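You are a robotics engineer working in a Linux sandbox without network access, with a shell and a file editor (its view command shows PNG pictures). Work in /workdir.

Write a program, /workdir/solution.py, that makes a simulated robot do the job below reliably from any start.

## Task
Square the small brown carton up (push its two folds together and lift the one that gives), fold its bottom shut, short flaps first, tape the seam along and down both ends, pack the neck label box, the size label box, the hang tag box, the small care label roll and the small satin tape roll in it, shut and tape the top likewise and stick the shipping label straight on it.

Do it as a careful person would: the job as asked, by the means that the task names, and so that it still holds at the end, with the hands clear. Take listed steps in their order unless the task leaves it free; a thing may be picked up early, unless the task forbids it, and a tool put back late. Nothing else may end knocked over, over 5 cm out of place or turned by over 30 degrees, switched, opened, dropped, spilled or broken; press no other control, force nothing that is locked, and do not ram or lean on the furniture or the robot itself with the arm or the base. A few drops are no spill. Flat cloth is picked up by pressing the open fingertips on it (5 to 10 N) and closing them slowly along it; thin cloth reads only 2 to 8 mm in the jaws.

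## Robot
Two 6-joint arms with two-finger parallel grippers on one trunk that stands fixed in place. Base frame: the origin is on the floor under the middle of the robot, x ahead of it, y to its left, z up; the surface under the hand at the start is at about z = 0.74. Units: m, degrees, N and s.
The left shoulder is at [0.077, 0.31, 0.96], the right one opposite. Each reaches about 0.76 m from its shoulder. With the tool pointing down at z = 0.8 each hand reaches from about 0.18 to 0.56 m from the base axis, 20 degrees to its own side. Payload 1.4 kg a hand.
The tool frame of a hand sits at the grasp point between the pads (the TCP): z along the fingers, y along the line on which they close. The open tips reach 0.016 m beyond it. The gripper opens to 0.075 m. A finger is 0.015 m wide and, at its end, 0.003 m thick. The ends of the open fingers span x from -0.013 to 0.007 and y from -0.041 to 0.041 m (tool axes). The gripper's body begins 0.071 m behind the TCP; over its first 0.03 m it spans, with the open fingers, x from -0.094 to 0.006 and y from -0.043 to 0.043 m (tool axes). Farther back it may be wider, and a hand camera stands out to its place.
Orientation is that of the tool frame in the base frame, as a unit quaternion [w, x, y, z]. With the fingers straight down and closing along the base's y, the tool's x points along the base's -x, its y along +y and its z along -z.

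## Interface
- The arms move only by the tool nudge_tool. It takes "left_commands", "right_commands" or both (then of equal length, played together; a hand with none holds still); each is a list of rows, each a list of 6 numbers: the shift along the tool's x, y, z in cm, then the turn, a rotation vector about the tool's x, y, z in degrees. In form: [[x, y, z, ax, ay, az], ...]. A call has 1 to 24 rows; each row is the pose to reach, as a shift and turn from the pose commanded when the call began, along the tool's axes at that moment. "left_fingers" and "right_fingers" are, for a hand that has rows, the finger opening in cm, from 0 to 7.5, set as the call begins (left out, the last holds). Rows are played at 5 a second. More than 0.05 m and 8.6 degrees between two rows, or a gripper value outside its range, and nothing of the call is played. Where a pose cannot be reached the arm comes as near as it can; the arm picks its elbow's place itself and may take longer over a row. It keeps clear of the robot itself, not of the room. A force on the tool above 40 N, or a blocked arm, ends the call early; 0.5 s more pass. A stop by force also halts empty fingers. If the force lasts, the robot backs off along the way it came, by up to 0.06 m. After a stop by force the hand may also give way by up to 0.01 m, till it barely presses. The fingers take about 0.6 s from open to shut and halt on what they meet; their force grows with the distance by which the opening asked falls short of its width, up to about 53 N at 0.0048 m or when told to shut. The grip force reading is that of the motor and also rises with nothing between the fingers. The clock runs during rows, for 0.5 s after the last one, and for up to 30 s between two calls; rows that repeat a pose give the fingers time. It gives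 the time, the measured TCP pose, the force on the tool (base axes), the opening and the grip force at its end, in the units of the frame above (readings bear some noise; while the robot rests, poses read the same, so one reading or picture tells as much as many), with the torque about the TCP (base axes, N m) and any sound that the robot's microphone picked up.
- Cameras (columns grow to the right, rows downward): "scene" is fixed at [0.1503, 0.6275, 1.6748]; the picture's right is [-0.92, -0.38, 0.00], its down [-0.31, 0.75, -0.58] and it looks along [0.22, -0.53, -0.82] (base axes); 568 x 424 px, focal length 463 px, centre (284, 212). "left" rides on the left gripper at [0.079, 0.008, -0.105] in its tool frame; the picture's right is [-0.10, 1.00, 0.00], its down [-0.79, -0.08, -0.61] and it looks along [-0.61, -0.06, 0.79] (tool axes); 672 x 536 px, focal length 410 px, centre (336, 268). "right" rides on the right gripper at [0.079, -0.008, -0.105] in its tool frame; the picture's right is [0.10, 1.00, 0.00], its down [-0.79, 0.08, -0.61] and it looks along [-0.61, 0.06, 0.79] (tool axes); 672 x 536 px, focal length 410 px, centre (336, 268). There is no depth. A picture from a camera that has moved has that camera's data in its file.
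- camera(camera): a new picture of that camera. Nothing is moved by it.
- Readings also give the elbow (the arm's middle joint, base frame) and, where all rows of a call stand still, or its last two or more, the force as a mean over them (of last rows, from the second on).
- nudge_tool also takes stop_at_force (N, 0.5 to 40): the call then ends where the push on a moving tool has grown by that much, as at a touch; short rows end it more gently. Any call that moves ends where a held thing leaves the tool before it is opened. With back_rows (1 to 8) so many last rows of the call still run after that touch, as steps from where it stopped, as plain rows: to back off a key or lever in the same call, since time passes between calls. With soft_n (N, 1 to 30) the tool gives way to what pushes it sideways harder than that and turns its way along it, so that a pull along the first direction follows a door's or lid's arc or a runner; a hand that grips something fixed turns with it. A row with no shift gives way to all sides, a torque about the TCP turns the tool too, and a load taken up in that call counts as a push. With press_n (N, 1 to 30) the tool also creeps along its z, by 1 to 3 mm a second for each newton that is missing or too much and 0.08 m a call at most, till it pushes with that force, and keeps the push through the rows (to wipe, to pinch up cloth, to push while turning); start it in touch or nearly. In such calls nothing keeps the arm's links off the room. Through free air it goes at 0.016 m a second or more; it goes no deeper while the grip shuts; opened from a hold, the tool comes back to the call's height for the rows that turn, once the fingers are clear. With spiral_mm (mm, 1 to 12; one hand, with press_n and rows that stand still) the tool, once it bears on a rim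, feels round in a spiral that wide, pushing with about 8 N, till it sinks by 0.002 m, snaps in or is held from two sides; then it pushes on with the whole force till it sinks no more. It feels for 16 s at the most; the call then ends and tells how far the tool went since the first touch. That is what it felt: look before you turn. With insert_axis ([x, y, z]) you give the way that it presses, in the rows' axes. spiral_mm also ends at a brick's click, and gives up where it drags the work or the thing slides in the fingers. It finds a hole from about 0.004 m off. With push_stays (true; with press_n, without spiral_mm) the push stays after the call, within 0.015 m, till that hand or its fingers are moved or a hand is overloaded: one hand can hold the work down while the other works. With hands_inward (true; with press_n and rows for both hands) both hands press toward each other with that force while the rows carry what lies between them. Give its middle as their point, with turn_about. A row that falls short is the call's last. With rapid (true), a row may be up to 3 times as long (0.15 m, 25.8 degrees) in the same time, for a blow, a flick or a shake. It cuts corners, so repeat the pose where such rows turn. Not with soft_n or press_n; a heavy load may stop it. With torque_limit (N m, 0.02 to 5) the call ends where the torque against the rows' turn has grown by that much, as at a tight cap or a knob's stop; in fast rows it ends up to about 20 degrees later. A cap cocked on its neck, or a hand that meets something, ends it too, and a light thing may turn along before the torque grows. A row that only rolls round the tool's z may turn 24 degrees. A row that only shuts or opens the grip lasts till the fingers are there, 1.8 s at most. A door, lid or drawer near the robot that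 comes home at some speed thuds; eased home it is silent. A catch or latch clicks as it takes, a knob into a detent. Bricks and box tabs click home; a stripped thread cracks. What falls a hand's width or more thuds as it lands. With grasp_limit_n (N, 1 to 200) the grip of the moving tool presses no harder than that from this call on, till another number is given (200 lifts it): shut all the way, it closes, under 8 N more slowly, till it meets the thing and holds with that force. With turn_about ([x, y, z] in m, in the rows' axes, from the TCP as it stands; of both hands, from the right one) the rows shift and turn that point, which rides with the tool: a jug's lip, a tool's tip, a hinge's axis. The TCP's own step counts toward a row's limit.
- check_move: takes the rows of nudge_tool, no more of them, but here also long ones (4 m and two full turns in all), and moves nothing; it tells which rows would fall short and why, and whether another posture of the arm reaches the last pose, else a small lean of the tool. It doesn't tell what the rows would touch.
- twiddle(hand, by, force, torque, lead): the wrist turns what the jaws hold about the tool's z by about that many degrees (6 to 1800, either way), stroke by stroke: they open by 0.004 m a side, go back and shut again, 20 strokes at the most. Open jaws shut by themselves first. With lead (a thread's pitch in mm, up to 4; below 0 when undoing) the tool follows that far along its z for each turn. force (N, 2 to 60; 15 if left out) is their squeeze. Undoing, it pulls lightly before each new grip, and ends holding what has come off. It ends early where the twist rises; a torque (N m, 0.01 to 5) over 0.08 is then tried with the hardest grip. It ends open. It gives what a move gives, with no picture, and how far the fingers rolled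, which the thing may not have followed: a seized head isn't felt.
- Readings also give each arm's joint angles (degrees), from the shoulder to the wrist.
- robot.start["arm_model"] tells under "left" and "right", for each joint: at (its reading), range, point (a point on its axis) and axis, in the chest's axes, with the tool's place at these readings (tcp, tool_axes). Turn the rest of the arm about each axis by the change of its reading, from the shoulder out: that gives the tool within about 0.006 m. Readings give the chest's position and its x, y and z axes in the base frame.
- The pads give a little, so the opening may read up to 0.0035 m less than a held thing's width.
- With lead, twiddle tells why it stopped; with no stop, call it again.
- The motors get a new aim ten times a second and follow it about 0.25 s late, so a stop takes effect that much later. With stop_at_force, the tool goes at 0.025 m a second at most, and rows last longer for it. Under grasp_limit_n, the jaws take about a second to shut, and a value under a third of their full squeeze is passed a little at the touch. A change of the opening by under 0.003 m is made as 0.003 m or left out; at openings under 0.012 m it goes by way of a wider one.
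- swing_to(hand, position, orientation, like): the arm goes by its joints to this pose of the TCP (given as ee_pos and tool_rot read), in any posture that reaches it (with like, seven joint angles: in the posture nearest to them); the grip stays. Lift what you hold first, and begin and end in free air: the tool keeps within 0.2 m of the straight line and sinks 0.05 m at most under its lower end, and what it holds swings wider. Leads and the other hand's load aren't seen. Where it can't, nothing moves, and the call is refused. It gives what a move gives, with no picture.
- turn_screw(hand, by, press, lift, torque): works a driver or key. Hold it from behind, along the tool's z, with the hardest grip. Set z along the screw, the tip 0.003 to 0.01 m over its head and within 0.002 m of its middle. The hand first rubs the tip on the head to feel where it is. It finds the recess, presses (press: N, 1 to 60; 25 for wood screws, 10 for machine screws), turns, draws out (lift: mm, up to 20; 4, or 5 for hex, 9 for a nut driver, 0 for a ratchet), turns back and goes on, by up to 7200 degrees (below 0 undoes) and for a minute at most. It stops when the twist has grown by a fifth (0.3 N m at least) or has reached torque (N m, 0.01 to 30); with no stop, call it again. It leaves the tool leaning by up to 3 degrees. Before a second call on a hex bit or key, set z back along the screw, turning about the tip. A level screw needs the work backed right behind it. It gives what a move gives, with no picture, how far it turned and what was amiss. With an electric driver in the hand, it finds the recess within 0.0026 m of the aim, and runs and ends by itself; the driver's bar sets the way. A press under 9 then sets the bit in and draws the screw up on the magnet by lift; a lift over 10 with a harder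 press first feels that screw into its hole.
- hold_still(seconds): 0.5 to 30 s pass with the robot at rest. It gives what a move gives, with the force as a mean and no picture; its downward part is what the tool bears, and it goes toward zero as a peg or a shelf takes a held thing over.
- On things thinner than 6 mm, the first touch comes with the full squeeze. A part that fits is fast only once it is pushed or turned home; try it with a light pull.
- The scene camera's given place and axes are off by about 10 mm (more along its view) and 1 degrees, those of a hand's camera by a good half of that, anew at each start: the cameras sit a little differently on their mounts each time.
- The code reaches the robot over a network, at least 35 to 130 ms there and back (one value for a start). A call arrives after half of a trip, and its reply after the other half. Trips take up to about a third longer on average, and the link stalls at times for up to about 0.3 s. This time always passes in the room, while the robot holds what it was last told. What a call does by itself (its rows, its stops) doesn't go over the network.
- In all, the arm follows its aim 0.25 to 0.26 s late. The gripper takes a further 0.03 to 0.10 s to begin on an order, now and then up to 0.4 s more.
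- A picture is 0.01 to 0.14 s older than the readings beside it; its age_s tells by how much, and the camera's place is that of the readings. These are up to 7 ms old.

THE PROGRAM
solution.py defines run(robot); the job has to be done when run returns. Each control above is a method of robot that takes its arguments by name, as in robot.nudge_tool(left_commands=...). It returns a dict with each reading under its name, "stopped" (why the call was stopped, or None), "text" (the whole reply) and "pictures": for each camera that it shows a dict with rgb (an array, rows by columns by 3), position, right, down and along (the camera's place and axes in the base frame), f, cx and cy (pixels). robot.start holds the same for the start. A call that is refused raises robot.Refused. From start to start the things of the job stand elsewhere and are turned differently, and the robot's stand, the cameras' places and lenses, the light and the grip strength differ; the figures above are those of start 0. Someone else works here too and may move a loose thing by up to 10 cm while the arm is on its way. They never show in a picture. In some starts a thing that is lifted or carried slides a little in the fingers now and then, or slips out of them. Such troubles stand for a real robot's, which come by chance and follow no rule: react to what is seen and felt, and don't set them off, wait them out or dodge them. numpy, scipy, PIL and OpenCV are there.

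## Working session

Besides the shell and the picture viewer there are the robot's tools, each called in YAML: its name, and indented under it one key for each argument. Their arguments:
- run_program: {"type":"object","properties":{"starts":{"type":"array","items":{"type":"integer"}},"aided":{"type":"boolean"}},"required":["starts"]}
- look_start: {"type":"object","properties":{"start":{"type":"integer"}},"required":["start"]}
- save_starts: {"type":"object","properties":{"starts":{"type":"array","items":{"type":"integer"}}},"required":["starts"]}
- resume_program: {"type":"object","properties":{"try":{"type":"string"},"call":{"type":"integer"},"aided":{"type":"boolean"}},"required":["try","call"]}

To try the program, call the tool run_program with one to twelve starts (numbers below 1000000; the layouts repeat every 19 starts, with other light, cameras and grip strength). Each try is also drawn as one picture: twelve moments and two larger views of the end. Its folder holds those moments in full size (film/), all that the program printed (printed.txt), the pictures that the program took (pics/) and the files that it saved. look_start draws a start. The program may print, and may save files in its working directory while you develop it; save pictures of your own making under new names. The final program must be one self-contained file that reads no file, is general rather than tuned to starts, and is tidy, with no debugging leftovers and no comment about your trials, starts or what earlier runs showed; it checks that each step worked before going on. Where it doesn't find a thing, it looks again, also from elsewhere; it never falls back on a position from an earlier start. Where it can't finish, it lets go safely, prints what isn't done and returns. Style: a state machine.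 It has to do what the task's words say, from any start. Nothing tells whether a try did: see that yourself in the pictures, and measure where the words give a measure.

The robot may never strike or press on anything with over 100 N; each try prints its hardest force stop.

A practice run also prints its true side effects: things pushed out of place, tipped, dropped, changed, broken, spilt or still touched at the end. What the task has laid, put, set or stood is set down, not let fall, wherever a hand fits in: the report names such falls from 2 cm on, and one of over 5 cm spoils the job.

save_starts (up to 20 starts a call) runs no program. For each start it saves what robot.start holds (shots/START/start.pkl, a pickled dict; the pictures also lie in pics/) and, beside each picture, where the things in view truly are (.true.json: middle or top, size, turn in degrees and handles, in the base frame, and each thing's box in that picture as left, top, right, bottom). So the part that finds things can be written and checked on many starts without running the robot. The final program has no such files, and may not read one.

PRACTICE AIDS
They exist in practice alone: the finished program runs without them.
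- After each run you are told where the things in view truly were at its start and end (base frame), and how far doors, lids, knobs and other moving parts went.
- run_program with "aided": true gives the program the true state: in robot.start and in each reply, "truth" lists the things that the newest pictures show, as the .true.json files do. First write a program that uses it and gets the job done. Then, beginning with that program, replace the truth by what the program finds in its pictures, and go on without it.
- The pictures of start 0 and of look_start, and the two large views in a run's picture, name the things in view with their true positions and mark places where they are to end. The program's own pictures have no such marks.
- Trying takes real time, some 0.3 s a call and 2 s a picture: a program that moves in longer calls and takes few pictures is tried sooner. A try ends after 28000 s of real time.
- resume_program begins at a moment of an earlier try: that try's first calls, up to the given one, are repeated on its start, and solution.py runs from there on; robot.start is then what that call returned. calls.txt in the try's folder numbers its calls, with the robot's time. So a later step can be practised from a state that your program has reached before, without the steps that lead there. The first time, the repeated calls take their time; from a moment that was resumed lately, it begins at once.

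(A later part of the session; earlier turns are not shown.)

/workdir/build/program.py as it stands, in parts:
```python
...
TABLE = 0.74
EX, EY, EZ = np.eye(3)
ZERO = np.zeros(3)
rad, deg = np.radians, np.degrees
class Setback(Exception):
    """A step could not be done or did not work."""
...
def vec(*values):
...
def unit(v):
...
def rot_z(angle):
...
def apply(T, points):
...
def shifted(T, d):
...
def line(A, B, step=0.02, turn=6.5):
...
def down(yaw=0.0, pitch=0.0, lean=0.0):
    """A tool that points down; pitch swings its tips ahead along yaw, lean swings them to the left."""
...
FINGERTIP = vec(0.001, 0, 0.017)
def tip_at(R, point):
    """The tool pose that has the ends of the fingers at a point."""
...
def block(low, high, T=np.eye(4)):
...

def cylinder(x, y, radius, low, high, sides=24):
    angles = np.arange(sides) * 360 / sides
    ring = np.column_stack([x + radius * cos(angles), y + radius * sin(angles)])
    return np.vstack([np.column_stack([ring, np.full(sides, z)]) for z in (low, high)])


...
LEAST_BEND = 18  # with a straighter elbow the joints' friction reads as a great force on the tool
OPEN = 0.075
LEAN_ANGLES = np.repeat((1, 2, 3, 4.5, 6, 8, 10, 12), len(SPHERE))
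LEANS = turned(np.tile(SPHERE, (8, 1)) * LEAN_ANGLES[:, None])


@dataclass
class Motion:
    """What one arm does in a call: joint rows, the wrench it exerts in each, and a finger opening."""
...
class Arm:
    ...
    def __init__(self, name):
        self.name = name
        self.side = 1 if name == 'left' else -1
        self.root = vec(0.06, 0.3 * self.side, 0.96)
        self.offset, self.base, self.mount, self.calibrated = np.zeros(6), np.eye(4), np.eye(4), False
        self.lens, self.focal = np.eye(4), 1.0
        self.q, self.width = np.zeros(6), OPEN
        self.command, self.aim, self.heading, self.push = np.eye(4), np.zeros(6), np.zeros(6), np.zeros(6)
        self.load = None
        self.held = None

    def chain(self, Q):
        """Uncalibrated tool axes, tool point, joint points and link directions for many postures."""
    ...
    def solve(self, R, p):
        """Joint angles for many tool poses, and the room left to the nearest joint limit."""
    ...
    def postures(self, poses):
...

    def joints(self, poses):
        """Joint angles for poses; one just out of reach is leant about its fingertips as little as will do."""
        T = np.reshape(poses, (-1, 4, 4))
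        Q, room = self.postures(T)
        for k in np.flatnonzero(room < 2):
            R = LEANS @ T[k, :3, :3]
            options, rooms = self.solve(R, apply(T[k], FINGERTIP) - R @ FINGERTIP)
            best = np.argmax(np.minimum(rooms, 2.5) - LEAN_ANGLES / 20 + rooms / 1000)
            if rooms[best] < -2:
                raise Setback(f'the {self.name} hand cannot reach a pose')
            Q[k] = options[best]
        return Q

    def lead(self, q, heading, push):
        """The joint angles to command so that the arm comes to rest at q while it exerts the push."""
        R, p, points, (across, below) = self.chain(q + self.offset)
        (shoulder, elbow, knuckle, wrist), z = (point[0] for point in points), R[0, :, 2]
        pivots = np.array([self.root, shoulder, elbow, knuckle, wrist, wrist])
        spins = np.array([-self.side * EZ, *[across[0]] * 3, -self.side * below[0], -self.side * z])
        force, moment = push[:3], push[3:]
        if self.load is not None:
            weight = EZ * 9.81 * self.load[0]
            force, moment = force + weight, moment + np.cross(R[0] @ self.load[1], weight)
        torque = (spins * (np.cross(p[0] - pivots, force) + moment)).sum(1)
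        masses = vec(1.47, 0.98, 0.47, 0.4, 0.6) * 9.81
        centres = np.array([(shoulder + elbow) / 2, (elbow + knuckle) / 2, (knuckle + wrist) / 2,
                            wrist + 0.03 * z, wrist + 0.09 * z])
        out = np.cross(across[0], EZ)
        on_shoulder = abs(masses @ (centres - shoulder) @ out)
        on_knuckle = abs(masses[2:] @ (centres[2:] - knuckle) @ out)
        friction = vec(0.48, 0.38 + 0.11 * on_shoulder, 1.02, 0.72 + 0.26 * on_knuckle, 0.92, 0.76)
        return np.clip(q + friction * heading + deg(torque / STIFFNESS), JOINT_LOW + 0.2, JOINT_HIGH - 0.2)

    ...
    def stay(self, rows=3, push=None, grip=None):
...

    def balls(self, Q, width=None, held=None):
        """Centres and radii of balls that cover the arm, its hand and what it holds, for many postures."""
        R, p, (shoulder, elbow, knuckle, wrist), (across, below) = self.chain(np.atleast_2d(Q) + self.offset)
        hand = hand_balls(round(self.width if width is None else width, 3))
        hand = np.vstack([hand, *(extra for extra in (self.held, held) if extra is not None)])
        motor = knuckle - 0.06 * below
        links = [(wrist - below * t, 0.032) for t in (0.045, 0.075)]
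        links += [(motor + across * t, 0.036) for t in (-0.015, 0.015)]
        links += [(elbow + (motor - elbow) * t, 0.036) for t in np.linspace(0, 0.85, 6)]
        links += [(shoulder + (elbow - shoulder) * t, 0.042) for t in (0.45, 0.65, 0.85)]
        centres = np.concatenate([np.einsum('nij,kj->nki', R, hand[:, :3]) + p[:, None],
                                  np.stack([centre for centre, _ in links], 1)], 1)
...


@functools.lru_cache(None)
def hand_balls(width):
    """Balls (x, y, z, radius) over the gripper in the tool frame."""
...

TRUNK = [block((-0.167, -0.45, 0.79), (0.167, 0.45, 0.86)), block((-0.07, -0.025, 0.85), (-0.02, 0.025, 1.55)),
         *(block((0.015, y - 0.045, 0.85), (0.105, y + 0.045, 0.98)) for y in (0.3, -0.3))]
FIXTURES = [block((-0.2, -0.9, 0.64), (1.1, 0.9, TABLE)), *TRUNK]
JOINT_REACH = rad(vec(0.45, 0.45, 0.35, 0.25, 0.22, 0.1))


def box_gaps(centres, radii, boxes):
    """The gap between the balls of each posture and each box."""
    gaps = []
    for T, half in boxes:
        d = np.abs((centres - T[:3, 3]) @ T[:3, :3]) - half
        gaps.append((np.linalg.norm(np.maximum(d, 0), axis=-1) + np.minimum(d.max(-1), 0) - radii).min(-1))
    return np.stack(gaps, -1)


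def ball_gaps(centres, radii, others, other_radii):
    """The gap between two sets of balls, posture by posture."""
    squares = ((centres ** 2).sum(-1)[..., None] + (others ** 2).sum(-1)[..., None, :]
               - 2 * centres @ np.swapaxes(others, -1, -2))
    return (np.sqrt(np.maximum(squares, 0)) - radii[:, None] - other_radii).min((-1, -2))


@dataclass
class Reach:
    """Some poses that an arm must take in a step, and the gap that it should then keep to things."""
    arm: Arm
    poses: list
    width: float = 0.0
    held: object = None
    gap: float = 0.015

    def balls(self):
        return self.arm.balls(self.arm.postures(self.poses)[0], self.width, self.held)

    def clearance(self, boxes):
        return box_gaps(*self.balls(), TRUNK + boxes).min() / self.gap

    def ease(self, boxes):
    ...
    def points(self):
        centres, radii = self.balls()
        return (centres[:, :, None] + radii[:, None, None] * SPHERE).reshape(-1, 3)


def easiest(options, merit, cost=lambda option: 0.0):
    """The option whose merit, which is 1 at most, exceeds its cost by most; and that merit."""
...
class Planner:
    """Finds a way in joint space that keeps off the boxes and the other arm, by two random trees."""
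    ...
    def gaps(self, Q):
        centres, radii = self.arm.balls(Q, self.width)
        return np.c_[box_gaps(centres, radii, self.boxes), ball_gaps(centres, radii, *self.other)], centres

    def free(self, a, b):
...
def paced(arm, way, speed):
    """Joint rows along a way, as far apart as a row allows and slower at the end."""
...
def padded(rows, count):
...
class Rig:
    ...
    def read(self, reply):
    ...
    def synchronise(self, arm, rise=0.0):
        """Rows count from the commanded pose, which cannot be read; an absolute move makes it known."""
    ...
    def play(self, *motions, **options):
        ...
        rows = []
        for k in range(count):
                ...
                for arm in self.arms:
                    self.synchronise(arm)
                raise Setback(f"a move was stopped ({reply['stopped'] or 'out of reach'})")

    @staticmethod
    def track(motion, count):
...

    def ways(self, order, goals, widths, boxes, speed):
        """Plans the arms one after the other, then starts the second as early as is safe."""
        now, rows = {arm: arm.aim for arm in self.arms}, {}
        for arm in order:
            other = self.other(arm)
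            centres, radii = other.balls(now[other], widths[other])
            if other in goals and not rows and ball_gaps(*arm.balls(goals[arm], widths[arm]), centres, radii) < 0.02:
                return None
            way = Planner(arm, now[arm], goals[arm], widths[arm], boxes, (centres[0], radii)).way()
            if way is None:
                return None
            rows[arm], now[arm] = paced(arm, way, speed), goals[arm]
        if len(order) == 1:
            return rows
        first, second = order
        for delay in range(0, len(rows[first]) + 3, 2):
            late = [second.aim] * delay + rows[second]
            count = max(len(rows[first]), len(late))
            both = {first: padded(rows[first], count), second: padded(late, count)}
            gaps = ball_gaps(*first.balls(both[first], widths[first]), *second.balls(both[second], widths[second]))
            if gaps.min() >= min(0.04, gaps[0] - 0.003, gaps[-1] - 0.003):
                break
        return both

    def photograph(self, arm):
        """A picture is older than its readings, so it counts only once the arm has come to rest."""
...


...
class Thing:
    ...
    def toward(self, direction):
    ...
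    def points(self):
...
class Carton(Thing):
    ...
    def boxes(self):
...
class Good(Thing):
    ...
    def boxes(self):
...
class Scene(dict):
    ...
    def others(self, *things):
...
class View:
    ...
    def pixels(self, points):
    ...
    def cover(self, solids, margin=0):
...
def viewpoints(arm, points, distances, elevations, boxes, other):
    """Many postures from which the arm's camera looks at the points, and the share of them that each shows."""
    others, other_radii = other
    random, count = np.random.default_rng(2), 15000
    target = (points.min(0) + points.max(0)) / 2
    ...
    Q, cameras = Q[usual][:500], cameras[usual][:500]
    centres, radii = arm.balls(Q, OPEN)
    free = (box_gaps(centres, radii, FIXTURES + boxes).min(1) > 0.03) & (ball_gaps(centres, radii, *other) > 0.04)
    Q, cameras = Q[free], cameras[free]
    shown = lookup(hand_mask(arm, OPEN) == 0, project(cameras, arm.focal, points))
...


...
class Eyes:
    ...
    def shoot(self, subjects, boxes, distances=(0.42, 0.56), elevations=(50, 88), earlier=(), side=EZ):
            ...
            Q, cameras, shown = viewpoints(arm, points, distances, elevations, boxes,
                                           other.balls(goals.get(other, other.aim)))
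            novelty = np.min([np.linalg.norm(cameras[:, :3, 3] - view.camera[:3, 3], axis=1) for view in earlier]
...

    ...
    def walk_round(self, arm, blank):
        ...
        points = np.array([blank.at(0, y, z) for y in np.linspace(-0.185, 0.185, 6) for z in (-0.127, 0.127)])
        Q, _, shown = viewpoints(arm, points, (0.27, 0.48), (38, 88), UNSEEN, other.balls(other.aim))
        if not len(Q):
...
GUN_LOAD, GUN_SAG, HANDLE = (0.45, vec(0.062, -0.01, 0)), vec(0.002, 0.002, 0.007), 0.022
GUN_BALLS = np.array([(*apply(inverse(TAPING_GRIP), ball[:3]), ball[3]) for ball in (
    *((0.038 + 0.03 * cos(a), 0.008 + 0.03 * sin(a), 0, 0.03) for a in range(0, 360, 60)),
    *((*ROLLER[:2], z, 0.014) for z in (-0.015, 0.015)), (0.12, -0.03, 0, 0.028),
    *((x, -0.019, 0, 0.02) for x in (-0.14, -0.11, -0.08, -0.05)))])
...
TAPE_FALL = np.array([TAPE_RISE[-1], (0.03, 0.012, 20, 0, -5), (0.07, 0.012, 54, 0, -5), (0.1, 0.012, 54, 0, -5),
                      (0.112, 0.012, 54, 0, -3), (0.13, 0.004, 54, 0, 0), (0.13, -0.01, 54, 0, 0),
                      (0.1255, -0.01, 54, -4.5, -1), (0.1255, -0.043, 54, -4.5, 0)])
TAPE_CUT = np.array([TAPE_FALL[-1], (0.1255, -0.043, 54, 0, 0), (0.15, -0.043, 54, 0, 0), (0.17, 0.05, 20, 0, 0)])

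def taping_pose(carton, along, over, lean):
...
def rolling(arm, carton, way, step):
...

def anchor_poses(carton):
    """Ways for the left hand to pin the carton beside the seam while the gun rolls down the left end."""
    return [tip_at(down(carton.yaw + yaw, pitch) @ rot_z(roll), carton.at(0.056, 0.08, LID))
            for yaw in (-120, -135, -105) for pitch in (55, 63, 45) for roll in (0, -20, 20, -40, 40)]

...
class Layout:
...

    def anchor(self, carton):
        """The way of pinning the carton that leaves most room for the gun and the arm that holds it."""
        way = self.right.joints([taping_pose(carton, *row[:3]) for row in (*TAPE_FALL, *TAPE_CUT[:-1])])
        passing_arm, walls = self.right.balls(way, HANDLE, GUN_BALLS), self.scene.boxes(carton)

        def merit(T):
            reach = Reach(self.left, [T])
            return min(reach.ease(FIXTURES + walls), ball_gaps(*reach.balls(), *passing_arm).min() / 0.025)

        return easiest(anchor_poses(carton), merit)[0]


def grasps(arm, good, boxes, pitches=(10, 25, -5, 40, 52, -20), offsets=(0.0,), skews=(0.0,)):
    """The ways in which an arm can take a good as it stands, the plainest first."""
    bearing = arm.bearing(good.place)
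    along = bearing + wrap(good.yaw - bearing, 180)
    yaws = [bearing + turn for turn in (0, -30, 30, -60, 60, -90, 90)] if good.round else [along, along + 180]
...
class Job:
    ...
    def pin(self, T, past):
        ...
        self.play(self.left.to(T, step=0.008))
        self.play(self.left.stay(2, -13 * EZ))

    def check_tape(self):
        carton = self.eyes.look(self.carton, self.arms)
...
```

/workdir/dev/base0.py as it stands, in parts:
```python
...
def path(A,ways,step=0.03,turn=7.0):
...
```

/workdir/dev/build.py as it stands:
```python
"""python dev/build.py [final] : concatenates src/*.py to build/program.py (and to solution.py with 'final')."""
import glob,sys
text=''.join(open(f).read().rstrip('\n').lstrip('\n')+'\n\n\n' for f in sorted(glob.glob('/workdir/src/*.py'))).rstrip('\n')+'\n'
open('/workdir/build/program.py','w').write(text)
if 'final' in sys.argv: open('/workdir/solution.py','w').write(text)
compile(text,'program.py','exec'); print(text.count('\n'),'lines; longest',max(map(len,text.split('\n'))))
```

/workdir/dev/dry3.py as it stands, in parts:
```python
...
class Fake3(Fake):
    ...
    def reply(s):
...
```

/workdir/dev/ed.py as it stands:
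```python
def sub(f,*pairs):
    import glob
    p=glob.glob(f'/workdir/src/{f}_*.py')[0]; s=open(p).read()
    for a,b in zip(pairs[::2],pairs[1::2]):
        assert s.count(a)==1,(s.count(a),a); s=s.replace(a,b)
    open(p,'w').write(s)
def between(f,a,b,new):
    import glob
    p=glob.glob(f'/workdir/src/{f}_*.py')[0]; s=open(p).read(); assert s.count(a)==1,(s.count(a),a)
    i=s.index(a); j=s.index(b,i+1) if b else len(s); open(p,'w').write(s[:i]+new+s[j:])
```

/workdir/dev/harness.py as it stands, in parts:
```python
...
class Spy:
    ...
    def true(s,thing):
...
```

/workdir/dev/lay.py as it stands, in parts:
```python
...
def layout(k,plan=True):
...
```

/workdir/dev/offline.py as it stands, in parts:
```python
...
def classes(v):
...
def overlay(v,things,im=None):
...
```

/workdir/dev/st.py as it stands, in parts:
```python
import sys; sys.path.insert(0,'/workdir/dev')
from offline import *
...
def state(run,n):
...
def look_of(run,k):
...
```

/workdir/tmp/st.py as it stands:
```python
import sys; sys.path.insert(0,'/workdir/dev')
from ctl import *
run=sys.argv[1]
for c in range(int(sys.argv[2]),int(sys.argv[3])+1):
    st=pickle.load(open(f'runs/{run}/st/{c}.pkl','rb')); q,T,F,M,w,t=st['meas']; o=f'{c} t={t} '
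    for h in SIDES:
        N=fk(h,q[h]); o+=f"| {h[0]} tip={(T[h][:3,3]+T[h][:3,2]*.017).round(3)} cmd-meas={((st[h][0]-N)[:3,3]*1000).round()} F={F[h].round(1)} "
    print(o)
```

```bash
cd /workdir; cp -r src tmp/src_072; cat > tmp/e.py <<'E'
import sys; sys.path.insert(0,'/workdir/dev')
from ed import *
sub('a','''def cylinder(x, y''','''def box_gaps(centres, radii, boxes):
    """The gap between each set of balls and each box."""
    gaps = []
    for T, half in boxes:
        d = np.abs((centres - T[:3, 3]) @ T[:3, :3]) - half
        gaps.append((np.linalg.norm(np.maximum(d, 0), axis=-1) + np.minimum(d.max(-1), 0) - radii).min(-1))
    return np.stack(gaps, -1)


def ball_gaps(centres, radii, others, other_radii):
    """The gap between each set of balls and its counterpart among the others."""
    squares = ((centres ** 2).sum(-1)[..., None] + (others ** 2).sum(-1)[..., None, :]
               - 2 * centres @ np.swapaxes(others, -1, -2))
    return (np.sqrt(np.maximum(squares, 0)) - radii[:, None] - other_radii).min((-1, -2))


def cylinder(x, y''')
between('c','TRUNK = [','@dataclass\nclass Reach','''FIXTURES = [block((-0.2, -0.9, 0.64), (1.1, 0.9, TABLE)), *TRUNK]
JOINT_REACH = rad(vec(0.45, 0.45, 0.35, 0.25, 0.22, 0.1))


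class Body:
    """An arm in some postures: where it truly is, and where the robot's controller reckons it to be.

    The controller knows nothing of the calibration, and goes by the commands, which lead by the pushes.
    """

    def __init__(self, arm, Q, width=None, held=None, pushes=None):
        Q = np.atleast_2d(Q)
        self.arm, self.width, self.true = arm, width, arm.balls(Q, width, held)
        self.commands = Q if pushes is None else np.array([arm.lead(q, 0, push) for q, push in zip(Q, pushes)])
        self.reckoned = arm.cover(self.commands, width)

    def gap_to(self, other):
        return np.minimum(ball_gaps(*self.true, *other.true), ball_gaps(*self.reckoned, *other.reckoned))

    def gaps(self, boxes, other):
        return np.c_[box_gaps(*self.true, boxes), self.arm.own_gap(self.commands, self.width), self.gap_to(other)]


def at_rest(arm):
    return Body(arm, arm.aim, pushes=[arm.push])


''')
sub('c','''        return box_gaps(*self.balls(), TRUNK + boxes).min() / self.gap
''','''        Q = self.arm.postures(self.poses)[0]
        return min(box_gaps(*self.arm.balls(Q, self.width, self.held), TRUNK + boxes).min() / self.gap,
                   self.arm.own_gap(Q, self.width).min() / 0.012)
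''','''    def balls(self):
        return self.arm.balls(self.arm.postures(self.poses)[0], self.width, self.held)

''','','''        centres, radii = self.balls()
        return (centres''','''        centres, radii = self.arm.balls(self.arm.postures(self.poses)[0], self.width, self.held)
        return (centres''','''        centres, radii = self.arm.balls(Q, self.width)
        return np.c_[box_gaps(centres, radii, self.boxes), ball_gaps(centres, radii, *self.other)], centres
''','''        body = Body(self.arm, Q, self.width)
        return body.gaps(self.boxes, self.other), body.true[0]
''')
sub('b','''OPEN = 0.075
''','''OPEN = 0.075
TRUNK = [block((-0.167, -0.45, 0.79), (0.167, 0.45, 0.86)), block((-0.07, -0.025, 0.85), (-0.02, 0.025, 1.55)),
         *(block((0.015, y - 0.045, 0.85), (0.105, y + 0.045, 0.98)) for y in (0.3, -0.3))]
''','''        self.load = None
        self.held = None
''','''        self.load, self.held, self.wariness = None, None, 0.0
''')
between('b','    def joints(self, poses)','    def lead(','''    def joints(self, poses):
        """Joint angles for poses; one just out of reach is leant about its fingertips as little as will do."""
        def solved(R, p):
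            Q, room = self.solve(R, p)
            return Q, np.minimum(room, self.own_gap(Q) / 0.002 - 2)

        T = np.reshape(poses, (-1, 4, 4))
        Q, room = solved(T[:, :3, :3], T[:, :3, 3])
        for k in np.flatnonzero(room < 2):
            R = LEANS @ T[k, :3, :3]
            options, rooms = solved(R, apply(T[k], FINGERTIP) - R @ FINGERTIP)
            best = np.argmax(np.minimum(rooms, 2.5) - LEAN_ANGLES / 20 + rooms / 1000)
            if rooms[best] < -2:
                raise Setback(f'the {self.name} hand cannot reach a pose')
            Q[k] = options[best]
        return Q

''')
between('b','    def balls(self, Q','@functools','''    def cover(self, Q, width=None, *loads):
        """Centres and radii of balls over the hand, its loads and the links of the uncalibrated arm."""
        R, p, (shoulder, elbow, knuckle, wrist), (across, below) = self.chain(Q)
        hand = hand_balls(round(self.width if width is None else width, 3))
        hand = np.vstack([hand, *(load for load in loads if load is not None)])
        back = np.cross(unit(knuckle - elbow), across)
        links = [(wrist - below * t, 0.032) for t in (0.045, 0.075)] + [((knuckle + wrist) / 2 - 0.038 * below, 0.033)]
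        links += [(knuckle + across * t, 0.042) for t in (-0.012, 0.012)]
        links += [(elbow + (knuckle - elbow) * t + back * (0.04 - 0.018 * t), 0.041) for t in np.linspace(0, 0.85, 6)]
        links += [(shoulder + (elbow - shoulder) * t, 0.045) for t in (0.45, 0.65, 0.85, 1)]
        centres = np.concatenate([np.einsum('nij,kj->nki', R, hand[:, :3]) + p[:, None],
                                  np.stack([centre for centre, _ in links], 1)], 1)
        return centres, np.r_[hand[:, 3], [radius for _, radius in links]]

    def balls(self, Q, width=None, held=None):
        centres, radii = self.cover(np.atleast_2d(Q) + self.offset, width, self.held, held)
        return apply(self.base, centres), radii

    def own_gap(self, Q, width=None):
        """The gap from the hand to the trunk and to its own upper arm, as the robot's controller reckons it."""
        centres, radii = self.cover(Q, width)
        shoulder, elbow = self.chain(Q)[2][:2]
        own = np.stack([shoulder + (elbow - shoulder) * t for t in np.linspace(0, 0.5, 6)]
                       + [0 * shoulder + self.root - EZ * depth for depth in (0.04, 0.08)], 1)
        hand = len(hand_balls(0.0)) + 2
        return np.minimum(ball_gaps(centres[:, :hand], radii[:hand], own, vec(*[0.049] * 6, 0.069, 0.069)),
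                          box_gaps(centres, radii, TRUNK).min(1)) - self.wariness


''')
between('d','    def ways(','    def photograph','''    def ways(self, order, goals, widths, boxes, speed):
        """Plans the arms one after the other, then starts the second as early as is safe."""
        bodies, rows = {arm: at_rest(arm) for arm in self.arms}, {}
        for arm in order:
            other = self.other(arm)
            bodies[arm] = Body(arm, goals[arm], widths[arm])
            if other in goals and not rows and bodies[arm].gap_to(bodies[other]) < 0.02:
                return None
            way = Planner(arm, arm.aim, goals[arm], widths[arm], boxes, bodies[other]).way()
            if way is None:
                return None
            rows[arm] = paced(arm, way, speed)
        if len(order) == 1:
            return rows
        first, second = order
        for delay in range(0, len(rows[first]) + 3, 2):
            late = [second.aim] * delay + rows[second]
            count = max(len(rows[first]), len(late))
            both = {first: padded(rows[first], count), second: padded(late, count)}
            gaps = Body(first, both[first], widths[first]).gap_to(Body(second, both[second], widths[second]))
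            if gaps.min() >= min(0.04, gaps[0] - 0.003, gaps[-1] - 0.003):
                break
        return both

''')
sub('d','''                    self.synchronise(arm)
                raise''','''                    self.synchronise(arm)
                    arm.wariness += 0.003 * (f'{arm.name} hand out of reach' in reply['text']
                                             and "robot's body" in reply['text'])
                raise''')
sub('f','''    others, other_radii = other
    random''','''    others, other_radii = other.true
    random''','''    centres, radii = arm.balls(Q, OPEN)
    free = (box_gaps(centres, radii, FIXTURES + boxes).min(1) > 0.03) & (ball_gaps(centres, radii, *other) > 0.04)
''','''    gaps = Body(arm, Q, OPEN).gaps(FIXTURES + boxes, other)
    free = (gaps.min(1) > 0.03) & (gaps[:, -1] > 0.04)
''')
sub('h','''                                           other.balls(goals.get(other, other.aim)))''','''                                           Body(other, goals[other], OPEN) if other in goals else at_rest(other))''',
 'UNSEEN, other.balls(other.aim))','UNSEEN, at_rest(other))')
between('j','    def anchor(self','def grasps','''    def anchor(self, carton):
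        """The way of pinning the carton that leaves most room for the gun and the arm that holds it."""
        motion = rolling(self.right, carton, [*TAPE_FALL, *TAPE_CUT[1:]], 0.02)
        gun, walls = Body(self.right, motion.rows, HANDLE, GUN_BALLS, motion.push), self.scene.boxes(carton)

        def merit(T):
            ease = Reach(self.left, [T]).ease(FIXTURES + walls)
            if ease < 0:
                return ease - 1
            hand = Body(self.left, self.left.postures(T)[0], 0.0, pushes=[np.r_[ANCHOR_PUSH, ZERO]])
            return min(ease, hand.gap_to(gun).min() / 0.025)

        return easiest(anchor_poses(carton), merit)[0]


''')
sub('i','''def anchor_poses(''','''ANCHOR_PUSH = -13 * EZ


def anchor_poses(''')
sub('k','self.left.stay(2, -13 * EZ))\n\n    def check_tape','self.left.stay(2, ANCHOR_PUSH))\n\n    def check_tape')
E
python tmp/e.py && python dev/build.py; cat > tmp/t.py <<'E'
import sys; sys.path.insert(0,'/workdir/dev')
from st import *
np.set_printoptions(suppress=True,precision=0,linewidth=220)
def fix(job):
    for a in job.arms: a.wariness=0.
    return job
for run,n in (('072_start13',17),('072_start16',None),('069_start11',None)):
    if n is None:
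        n=[int(l.split()[3]) for l in open(glob.glob(f'/workdir/runs/{run}*/log.txt')[0]) if 'STATE' in l and l.split()[-1]=='tape'][0]
    job=fix(state(run,n)); c=job.carton; L,R=job.arms; R.load=GUN_LOAD; print(run,c.place*(1000,1000,1),L.offset,R.offset)
    m=rolling(R,c,[*TAPE_FALL,*TAPE_CUT[1:]],0.02); gun=Body(R,m.rows,HANDLE,GUN_BALLS,m.push); gun0=Body(R,m.rows,HANDLE,GUN_BALLS)
    best=job.layout.anchor(c)
    for k,T in enumerate(anchor_poses(c)):
        e=Reach(L,[T]).ease(FIXTURES+job.scene.boxes(c))
        if e<0.2: continue
        q=L.postures(T)[0]; h=Body(L,q,0.,pushes=[np.r_[ANCHOR_PUSH,ZERO]]); h0=Body(L,q,0.)
        f=lambda g:'%4.0f@%d'%(1000*g.min(),g.argmin())
        print(k,'*' if np.allclose(T,best) else ' ','ease %.2f'%e,'true',f(ball_gaps(*h.true,*gun.true)),'cmd',f(ball_gaps(*h.reckoned,*gun.reckoned)),'nopush',f(ball_gaps(*h0.reckoned,*gun.reckoned)),len(m.rows))
E
python tmp/t.py
```

```text
2583 lines; longest 121
072_start13 [413. -20.  38.] [-0.  0. -0. -2. -1. -3.] [ 0.  1.  0. -3.  1.  3.]
0   ease 1.00 true  -23@24 cmd   10@25 nopush   14@25 28
1   ease 1.00 true  -13@24 cmd   10@20 nopush   15@20 28
2   ease 1.00 true  -28@24 cmd    2@12 nopush    1@23 28
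3   ease 1.00 true  -12@24 cmd    8@20 nopush   12@20 28
4   ease 1.00 true  -32@22 cmd   -8@12 nopush   -8@23 28
5   ease 1.00 true  -17@24 cmd   16@24 nopush   18@22 28
6   ease 1.00 true   -9@24 cmd   13@20 nopush   17@20 28
7   ease 1.00 true  -22@23 cmd    4@12 nopush    4@22 28
8   ease 1.00 true   -8@24 cmd   10@20 nopush   14@20 28
9   ease 1.00 true  -27@20 cmd   -7@14 nopush   -5@14 28
10   ease 1.00 true  -31@25 cmd   -2@26 nopush    6@26 28
11   ease 1.00 true  -21@25 cmd    5@20 nopush   10@20 28
12   ease 1.00 true  -33@25 cmd   -3@25 nopush   -4@26 28
13   ease 1.00 true  -18@25 cmd    2@20 nopush    7@20 28
14   ease 1.00 true  -41@11 cmd  -13@25 nopush  -14@24 28
15   ease 1.00 true  -11@25 cmd    0@20 nopush    5@20 28
16   ease 1.00 true   -8@21 cmd   -4@20 nopush    1@20 28
17   ease 1.00 true  -13@24 cmd    5@20 nopush    9@20 28
18   ease 1.00 true  -19@22 cmd   -6@20 nopush   -3@20 28
19   ease 0.92 true  -15@15 cmd    8@20 nopush   13@20 28
20 * ease 1.00 true   -3@24 cmd    2@20 nopush    6@20 28
21   ease 1.00 true   -9@21 cmd   -2@20 nopush    2@20 28
22   ease 1.00 true   -7@24 cmd    5@20 nopush   10@20 28
23   ease 1.00 true  -20@13 cmd   -4@20 nopush   -1@20 28
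24   ease 0.53 true   -8@24 cmd    8@20 nopush   13@20 28
25   ease 1.00 true  -25@25 cmd   -4@21 nopush    2@20 28
26   ease 1.00 true  -20@25 cmd   -9@21 nopush   -2@21 28
27   ease 1.00 true  -23@25 cmd    2@20 nopush    6@20 28
28   ease 1.00 true  -21@22 cmd  -11@21 nopush   -6@21 28
29   ease 1.00 true  -26@10 cmd    5@26 nopush   11@20 28
30   ease 1.00 true  -32@24 cmd  -22@14 nopush  -21@23 28
31   ease 1.00 true  -28@24 cmd   -7@12 nopush   -7@23 28
32   ease 1.00 true  -40@23 cmd  -36@14 nopush  -33@23 28
33   ease 1.00 true  -24@24 cmd    7@12 nopush    7@13 28
34   ease 1.00 true  -53@23 cmd  -44@21 nopush  -41@23 28
35   ease 1.00 true  -32@23 cmd  -25@14 nopush  -23@22 28
36   ease 1.00 true  -28@23 cmd  -11@14 nopush   -9@13 28
37   ease 1.00 true  -42@23 cmd  -39@21 nopush  -35@22 28
38   ease 1.00 true  -24@23 cmd    2@19 nopush    4@21 28
39   ease 1.00 true  -45@22 cmd  -40@21 nopush  -33@22 28
40   ease 1.00 true  -35@24 cmd  -19@25 nopush  -20@24 28
41   ease 1.00 true  -33@24 cmd   -5@25 nopush   -5@24 28
42   ease 1.00 true  -39@24 cmd  -29@25 nopush  -35@24 28
43   ease 1.00 true  -27@24 cmd    3@25 nopush    7@26 28
44   ease 1.00 true  -52@24 cmd  -33@12 nopush  -37@24 28
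072_start16 [415.  28.  49.] [-0.  1.  0. -3. -2. -4.] [-1. -0.  1.  0. -3.  1.]
0   ease 1.00 true  -12@24 cmd    9@20 nopush   11@20 28
1   ease 1.00 true   -4@24 cmd    8@20 nopush   10@20 28
2   ease 1.00 true  -23@12 cmd    9@24 nopush   14@20 28
3   ease 1.00 true    0@20 cmd    8@20 nopush    9@20 28
4   ease 1.00 true  -32@22 cmd    8@11 nopush    7@12 28
5   ease 1.00 true   -6@24 cmd   11@20 nopush   13@20 28
6 * ease 1.00 true    1@24 cmd   10@20 nopush   11@20 28
7   ease 1.00 true  -16@13 cmd   12@20 nopush   15@20 28
8   ease 1.00 true    1@20 cmd   10@20 nopush   11@20 28
9   ease 1.00 true  -27@20 cmd    9@18 nopush    9@12 28
10   ease 1.00 true  -18@25 cmd    4@20 nopush    7@20 28
11   ease 1.00 true  -10@25 cmd    4@20 nopush    6@20 28
12   ease 1.00 true  -32@11 cmd   -0@25 nopush    7@25 28
13   ease 1.00 true   -4@20 cmd    4@20 nopush    6@20 28
14   ease 1.00 true  -41@11 cmd   -2@25 nopush    1@25 28
15   ease 1.00 true   -7@20 cmd    6@20 nopush    7@20 28
16   ease 1.00 true  -13@20 cmd    8@20 nopush    7@20 28
17   ease 1.00 true   -6@11 cmd    7@20 nopush    8@20 28
18   ease 1.00 true  -18@20 cmd   10@20 nopush    9@20 28
19   ease 1.00 true  -15@15 cmd    7@20 nopush    9@20 28
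20   ease 1.00 true   -7@20 cmd    9@20 nopush    9@20 28
21   ease 1.00 true  -13@20 cmd   11@20 nopush   10@20 28
22   ease 1.00 true   -2@20 cmd    9@20 nopush   10@20 28
23   ease 1.00 true  -18@20 cmd   14@20 nopush   12@20 28
24   ease 1.00 true   -7@14 cmd    9@20 nopush   10@20 28
25   ease 1.00 true   -9@20 cmd    2@20 nopush    3@20 28
26   ease 1.00 true  -15@20 cmd    4@20 nopush    3@20 28
27   ease 1.00 true  -20@12 cmd    3@20 nopush    5@20 28
28   ease 1.00 true  -20@20 cmd    6@20 nopush    5@20 28
29   ease 1.00 true  -26@10 cmd    4@20 nopush    6@20 28
30   ease 1.00 true  -22@23 cmd   -3@12 nopush   -4@12 28
31   ease 1.00 true  -15@24 cmd    8@24 nopush   10@12 28
32   ease 1.00 true  -37@12 cmd  -18@12 nopush  -15@12 28
33   ease 1.00 true  -11@24 cmd   11@20 nopush   14@20 28
34   ease 1.00 true  -43@23 cmd  -28@12 nopush  -27@14 28
35   ease 1.00 true  -23@23 cmd   -6@18 nopush   -5@12 28
36   ease 1.00 true  -16@23 cmd    7@18 nopush    8@12 28
37   ease 1.00 true  -35@16 cmd  -20@18 nopush  -19@14 28
38   ease 1.00 true  -12@23 cmd   12@20 nopush   15@20 28
39   ease 1.00 true  -41@22 cmd  -32@19 nopush  -29@21 28
40   ease 1.00 true  -25@24 cmd   -7@25 nopush   -3@25 28
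41   ease 1.00 true  -21@24 cmd    1@25 nopush    7@25 28
42   ease 1.00 true  -39@10 cmd  -12@10 nopush  -15@25 28
43   ease 1.00 true  -15@24 cmd    7@20 nopush   10@20 28
44   ease 1.00 true  -45@24 cmd  -24@11 nopush  -22@25 28
069_start11 [414.   8.  47.] [ 0.  1. -0. -1. -0. -2.] [ 0.  0.  1. -0.  1.  3.]
0   ease 1.00 true  -12@24 cmd   15@24 nopush   22@25 28
1   ease 1.00 true   -4@24 cmd   16@20 nopush   20@20 28
2   ease 1.00 true  -23@12 cmd    9@12 nopush   10@12 28
3   ease 1.00 true    3@24 cmd   15@20 nopush   18@20 28
4   ease 1.00 true  -32@22 cmd   -1@12 nopush   -1@22 28
5   ease 1.00 true   -5@23 cmd   21@20 nopush   24@20 28
6   ease 1.00 true    2@24 cmd   19@20 nopush   22@20 28
7   ease 1.00 true  -16@13 cmd   11@18 nopush   12@14 28
8 * ease 1.00 true    5@20 cmd   18@20 nopush   20@20 28
9   ease 1.00 true  -27@20 cmd    0@19 nopush    1@14 28
10   ease 1.00 true  -18@25 cmd    5@25 nopush   12@26 28
11   ease 1.00 true  -10@25 cmd   12@20 nopush   15@20 28
12   ease 1.00 true  -32@11 cmd    0@25 nopush    4@26 28
13   ease 1.00 true   -3@25 cmd   11@20 nopush   14@20 28
14   ease 1.00 true  -41@11 cmd   -2@24 nopush   -3@25 28
15   ease 1.00 true   -3@20 cmd   12@20 nopush   14@20 28
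16   ease 1.00 true   -9@20 cmd   12@20 nopush   13@20 28
17   ease 1.00 true   -6@11 cmd   14@20 nopush   16@20 28
18   ease 1.00 true  -15@20 cmd   12@20 nopush   13@20 28
19   ease 1.00 true  -15@15 cmd   16@20 nopush   19@20 28
20   ease 1.00 true   -3@20 cmd   15@20 nopush   16@20 28
21   ease 1.00 true   -9@20 cmd   14@20 nopush   15@20 28
22   ease 1.00 true    2@20 cmd   16@20 nopush   18@20 28
23   ease 1.00 true  -14@20 cmd   15@20 nopush   15@20 28
24   ease 1.00 true   -7@14 cmd   17@20 nopush   20@20 28
25   ease 1.00 true   -9@6 cmd    8@20 nopush   10@20 28
26   ease 1.00 true  -12@20 cmd    7@20 nopush    9@20 28
27   ease 1.00 true  -20@12 cmd   10@20 nopush   13@20 28
28   ease 1.00 true  -17@20 cmd    8@20 nopush    9@20 28
29   ease 1.00 true  -26@10 cmd   12@25 nopush   16@20 28
30   ease 1.00 true  -22@23 cmd  -12@12 nopush  -12@22 28
31   ease 1.00 true  -15@24 cmd    2@12 nopush    3@22 28
32   ease 1.00 true  -37@12 cmd  -25@12 nopush  -25@22 28
33   ease 1.00 true  -11@24 cmd   15@12 nopush   15@12 28
34   ease 1.00 true  -43@23 cmd  -37@14 nopush  -34@13 28
35   ease 1.00 true  -23@23 cmd  -14@20 nopush  -13@14 28
36   ease 1.00 true  -16@23 cmd   -0@19 nopush    0@14 28
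37   ease 1.00 true  -35@16 cmd  -26@20 nopush  -24@14 28
38   ease 1.00 true  -12@23 cmd   11@18 nopush   13@14 28
39   ease 1.00 true  -40@22 cmd  -36@20 nopush  -36@21 28
40   ease 1.00 true  -24@24 cmd   -6@25 nopush   -7@25 28
41   ease 1.00 true  -21@24 cmd    2@25 nopush    4@25 28
42   ease 1.00 true  -39@10 cmd  -19@12 nopush  -19@23 28
43   ease 1.00 true  -15@24 cmd   10@25 nopush   15@25 28
44   ease 1.00 true  -45@24 cmd  -35@12 nopush  -34@23 28
```

```bash
cd /workdir; cat > tmp/t.py <<'E'
import sys; sys.path.insert(0,'/workdir/dev')
from st import *
np.set_printoptions(suppress=True,precision=0,linewidth=220)
cases=[]
def part(i,n): return 'finger' if i<24 else 'body' if i<40 else 'barrel' if i<44 else 'stalk' if i<48 else 'cam' if i<49 else 'gun' if i<49+n else ['j5','j5','link','kn','kn'][i-49-n] if i<54+n else 'fore' if i<60+n else 'upper'
for run,n in (('072_start13',17),('072_start16',None),('069_start11',None)):
    if n is None:
        n=[int(l.split()[3]) for l in open(glob.glob(f'/workdir/runs/{run}*/log.txt')[0]) if 'STATE' in l and l.split()[-1]=='tape'][0]
    job=state(run,n); c=job.carton; L,R=job.arms; R.load=GUN_LOAD; L.wariness=R.wariness=0
    for c in (c,replace(c,stance='upright')):
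        m=rolling(R,c,[*TAPE_FALL,*TAPE_CUT[1:3]],0.02); end=taping_pose(c,*TAPE_CUT[2,:3])
        rows=m.rows+list(R.joints(line(end,shifted(end,c.toward((-.05,.012,.025)))))); gun=Body(R,rows,HANDLE,GUN_BALLS,padded(m.push,len(rows)))
        cases.append((L,c,gun,c.boxes()))
res=[]
for ac,al,yaw,pitch,roll in itertools.product((.056,.066),(.04,.08,.1),(-150,-135,-120,-105,-90),(45,55,63,72),(-60,-40,-20,0,20,40,60)):
    g=[]
    for L,c,gun,boxes in cases:
        T=tip_at(down(c.yaw+yaw,pitch)@rot_z(roll),c.at(ac,al,LID)); q,room=L.postures(T)
        h=Body(L,q,0.,pushes=[np.r_[ANCHOR_PUSH,ZERO]]); own=box_gaps(h.true[0][:,[i for i in range(len(h.true[1])) if i>7]],h.true[1][8:],boxes).min()
        g.append(-.1 if room[0]<4 or own<.002 else h.gap_to(gun).min())
    res.append((min(g),np.array(g)*1000,(ac,al,yaw,pitch,roll)))
res.sort(key=lambda r:-r[0])
for r in res[:25]: print(r[1],r[2])
ac,al,yaw,pitch,roll=res[0][2]
for L,c,gun,boxes in cases:
    T=tip_at(down(c.yaw+yaw,pitch)@rot_z(roll),c.at(ac,al,LID)); h=Body(L,L.postures(T)[0],0.,pushes=[np.r_[ANCHOR_PUSH,ZERO]])
    for a,b,n in((h.true,gun.true,len(GUN_BALLS)),(h.reckoned,gun.reckoned,0)):
        G=np.linalg.norm(a[0][0][None,:,None]-b[0][:,None],axis=3)-a[1][:,None]-b[1]; k,i,j=np.unravel_index(G.argmin(),G.shape); print('%.0f'%(1000*G.min()),k,part(i,0),part(j,n),end=' | ')
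    print()
E
time python tmp/t.py
```

```text
[ 9.  9. 11.  8. 14. 16.] (0.066, 0.1, -105, 55, -40)
[ 4.  7.  9. 12. 11. 13.] (0.066, 0.1, -120, 63, 0)
[ 4.  4.  8. 12. 10. 16.] (0.066, 0.1, -120, 72, 0)
[3. 3. 3. 2. 3. 3.] (0.056, 0.1, -120, 63, 0)
[3. 3. 3. 2. 3. 3.] (0.066, 0.1, -105, 63, -60)
[2. 6. 6. 6. 6. 6.] (0.066, 0.1, -120, 55, 0)
[2. 4. 4. 2. 4. 4.] (0.066, 0.1, -105, 45, -40)
[ 1.  7.  7. 11.  7. 15.] (0.066, 0.1, -105, 63, -40)
[ 1.  4.  6.  7.  8. 10.] (0.066, 0.08, -105, 55, -40)
[ 0.  4.  6. 15.  8. 18.] (0.056, 0.1, -120, 63, -20)
[ 0.  4.  7.  8.  7. 13.] (0.056, 0.1, -120, 72, 0)
[ 0.  2.  5.  9.  7. 12.] (0.056, 0.1, -120, 72, -20)
[ 2.  1.  2. -0.  2.  2.] (0.056, 0.08, -105, 55, -40)
[-0.  3.  4.  4.  3.  3.] (0.056, 0.08, -120, 63, 0)
[ 6.  5.  6. -1.  6.  6.] (0.066, 0.1, -105, 45, -20)
[-1.  3.  7. 12.  7. 15.] (0.066, 0.08, -105, 63, -40)
[-1.  0.  5.  3.  7.  6.] (0.066, 0.1, -105, 72, -60)
[ 2. -1.  6. -1.  6.  6.] (0.056, 0.1, -105, 55, -40)
[-2. -0.  4.  7.  6. 10.] (0.056, 0.08, -120, 72, 0)
[-2.  2.  4.  9.  7. 12.] (0.066, 0.1, -120, 72, -20)
[-2.  5.  5. 12.  7. 18.] (0.056, 0.1, -120, 55, -20)
[-2.  4.  5. 15.  7. 18.] (0.066, 0.1, -120, 63, -20)
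[-2. -2. -2. -2. -2. -2.] (0.056, 0.1, -105, 63, -60)
[-3. -0.  3.  7.  5. 10.] (0.066, 0.08, -120, 72, 0)
[-3.  2.  4. 13.  6. 13.] (0.066, 0.08, -120, 63, 0)
9 23 upper gun | 15 14 kn finger | 
9 23 upper gun | 9 14 kn finger | 
11 22 upper gun | 15 20 upper finger | 
8 20 body gun | 22 13 upper finger | 
14 22 upper gun | 23 14 kn finger | 
16 19 body gun | 17 13 kn finger | 
real	0m10.038s
user	0m10.102s
sys	0m0.072s
```

```bash
cd /workdir; python - <<'E'
s=open('tmp/t.py').read()
s=s.replace("rows=m.rows+list(R.joints(line(end,shifted(end,c.toward((-.05,.012,.025))))))","rows=m.rows").replace("*TAPE_CUT[1:3]]","TAPE_CUT[1],TAPE_CUT[1]+(.014,0,0,0,0)]")
s=s.replace("(.056,.066),(.04,.08,.1),(-150,-135,-120,-105,-90),(45,55,63,72),(-60,-40,-20,0,20,40,60)","(.056,.066),(.08,.1),(-135,-127,-120,-112,-105,-97),(50,57,64,72),(-60,-45,-30,-15,0,15)").replace("own<.002","own<.004").replace('i>7]],h.true[1][8:]','i%12>3 or i>23]],h.true[1][[i for i in range(len(h.true[1])) if i%12>3 or i>23]]').replace('res[:25]','res[:16]')
open('tmp/t.py','w').write(s)
E
time python tmp/t.py
```

```text
[23. 26. 20. 18. 26. 21.] (0.066, 0.1, -120, 57, -15)
[23. 23. 19. 18. 23. 21.] (0.066, 0.1, -112, 50, -45)
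[18. 18. 17. 18. 18. 18.] (0.066, 0.1, -120, 50, -15)
[18. 27. 21. 17. 24. 20.] (0.066, 0.1, -112, 57, -45)
[18. 29. 21. 16. 23. 19.] (0.066, 0.1, -120, 64, -15)
[22. 22. 19. 16. 22. 19.] (0.056, 0.1, -120, 57, -30)
[15. 20. 21. 20. 21. 22.] (0.066, 0.1, -112, 57, -30)
[17. 18. 18. 14. 18. 18.] (0.066, 0.1, -112, 50, -30)
[21. 25. 16. 14. 19. 18.] (0.066, 0.1, -120, 50, -30)
[14. 18. 15. 14. 18. 17.] (0.066, 0.08, -112, 50, -30)
[24. 26. 18. 14. 21. 17.] (0.066, 0.1, -120, 57, -30)
[14. 21. 18. 14. 21. 17.] (0.066, 0.08, -112, 57, -30)
[16. 16. 16. 14. 16. 16.] (0.056, 0.1, -120, 57, -15)
[15. 15. 15. 14. 15. 15.] (0.066, 0.1, -112, 57, -60)
[22. 22. 18. 13. 21. 17.] (0.066, 0.1, -127, 64, 0)
[19. 19. 16. 13. 19. 17.] (0.056, 0.1, -127, 57, -15)
23 11 fore gun | 26 19 upper body | 
26 8 body gun | 29 13 upper finger | 
22 19 upper gun | 20 19 upper finger | 
18 13 upper gun | 21 13 upper finger | 
26 8 body gun | 31 19 upper finger | 
21 13 upper gun | 32 13 upper finger | 
real	0m6.132s
user	0m6.222s
sys	0m0.061s
```

```bash
cd /workdir; cat > tmp/e.py <<'E'
import sys; sys.path.insert(0,'/workdir/dev')
from ed import *
sub('i','(0.15, -0.043, 54, 0, 0), (0.17, 0.05, 20, 0, 0)])','(0.14, -0.043, 54, 0, 0)])',
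'''carton.at(0.056, 0.08, LID))
            for yaw in (-120, -135, -105) for pitch in (55, 63, 45) for roll in (0, -20, 20, -40, 40)]''',
'''carton.at(0.062, 0.097, LID))
            for yaw in (-120, -112, -127) for pitch in (57, 50, 64) for roll in (-15, -30, -45, 0)]''')
E
python tmp/e.py; grep -n "neck" runs/072_start1/log.txt | cut -c1-200 | head -20; cat dev/ov.py
```

```text
29: 58    89     find q0.88 neck label box (320,27) 42.2 |  [ov4]
39: 62   101     fit q0.53 neck label box (320,29) 41.5 | err (-1,-2) z757 1 tilt 0 [ov10]
40: 62   101     find q0.37 neck label box (292,5) 42.2 | err (27,23) z757 -0 tilt 0 [ov11]
42: 64   104     fit q0.65 neck label box (318,30) 42.4 | err (1,-3) z757 -0 tilt 0 [ov12]
43: 64   104 PRINT clear_space: the neck label box is not where it was
49: 69   112     fit q0.49 neck label box (320,29) 40.9 | err (-1,-2) z757 1 tilt 0 [ov13]
50: 69   112     find q0.41 neck label box (285,-2) 42.3 | err (34,29) z757 -0 tilt 0 [ov14]
52: 71   116     fit q0.75 neck label box (319,30) 42.4 | err (0,-3) z757 -0 tilt 0 [ov15]
53: 71   116 PRINT clear_space: the neck label box is not where it was
59: 76   123     fit q0.50 neck label box (320,28) 40.8 | err (-1,-1) z757 1 tilt 0 [ov16]
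60: 76   123     find q0.42 neck label box (282,-5) 42.9 | err (37,33) z757 -1 tilt 0 [ov17]
62: 78   127     fit q0.66 neck label box (318,29) 42.4 | err (1,-2) z757 -0 tilt 0 [ov18]
63: 78   127 PRINT clear_space: the neck label box is not where it was
69: 83   134     fit q0.51 neck label box (320,29) 41.1 | err (-1,-2) z757 1 tilt 0 [ov19]
70: 83   134     find q0.44 neck label box (285,-2) 42.8 | err (34,29) z757 -1 tilt 0 [ov20]
72: 85   138     fit q0.67 neck label box (319,30) 42.3 | err (0,-2) z757 -0 tilt 0 [ov21]
73: 85   138 PRINT clear_space: the neck label box is not where it was
import sys; sys.path.insert(0,'/workdir/dev')
from st import *
ims=[]
for a in sys.argv[1:]:
    run,k=a.split(':'); run=run.replace('_','_start')
    thing,r,views,sc,job=look_of(run,k)
    for v in views[:2]: ims+=[overlay(v,[r[0]]),overlay(v,[],classes(v))]
sheet(ims,4,.6)
```

```bash
cd /workdir; python dev/build.py; python dev/ov.py 072_1:10 072_1:12 && python - <<'E'
import sys; sys.path.insert(0,'/workdir/dev')
from st import *
ims=[]
for k in (10,12):
    thing,r,views,sc,job=look_of('072_start1',k); v=views[0]; px=v.pixels(r[0].points()); c=px.mean(0).astype(int)
    for im in (v.rgb,overlay(v,[r[0]],classes(v))): ims.append(cv2.resize(im[max(0,c[1]-100):,max(0,c[0]-130):][:200,:260],(650,500),interpolation=cv2.INTER_NEAREST))
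cv2.imwrite('tmp/m.png',np.vstack([np.hstack(ims[:2]),np.hstack(ims[2:])])[...,::-1])
E
```

```text
2583 lines; longest 121
```

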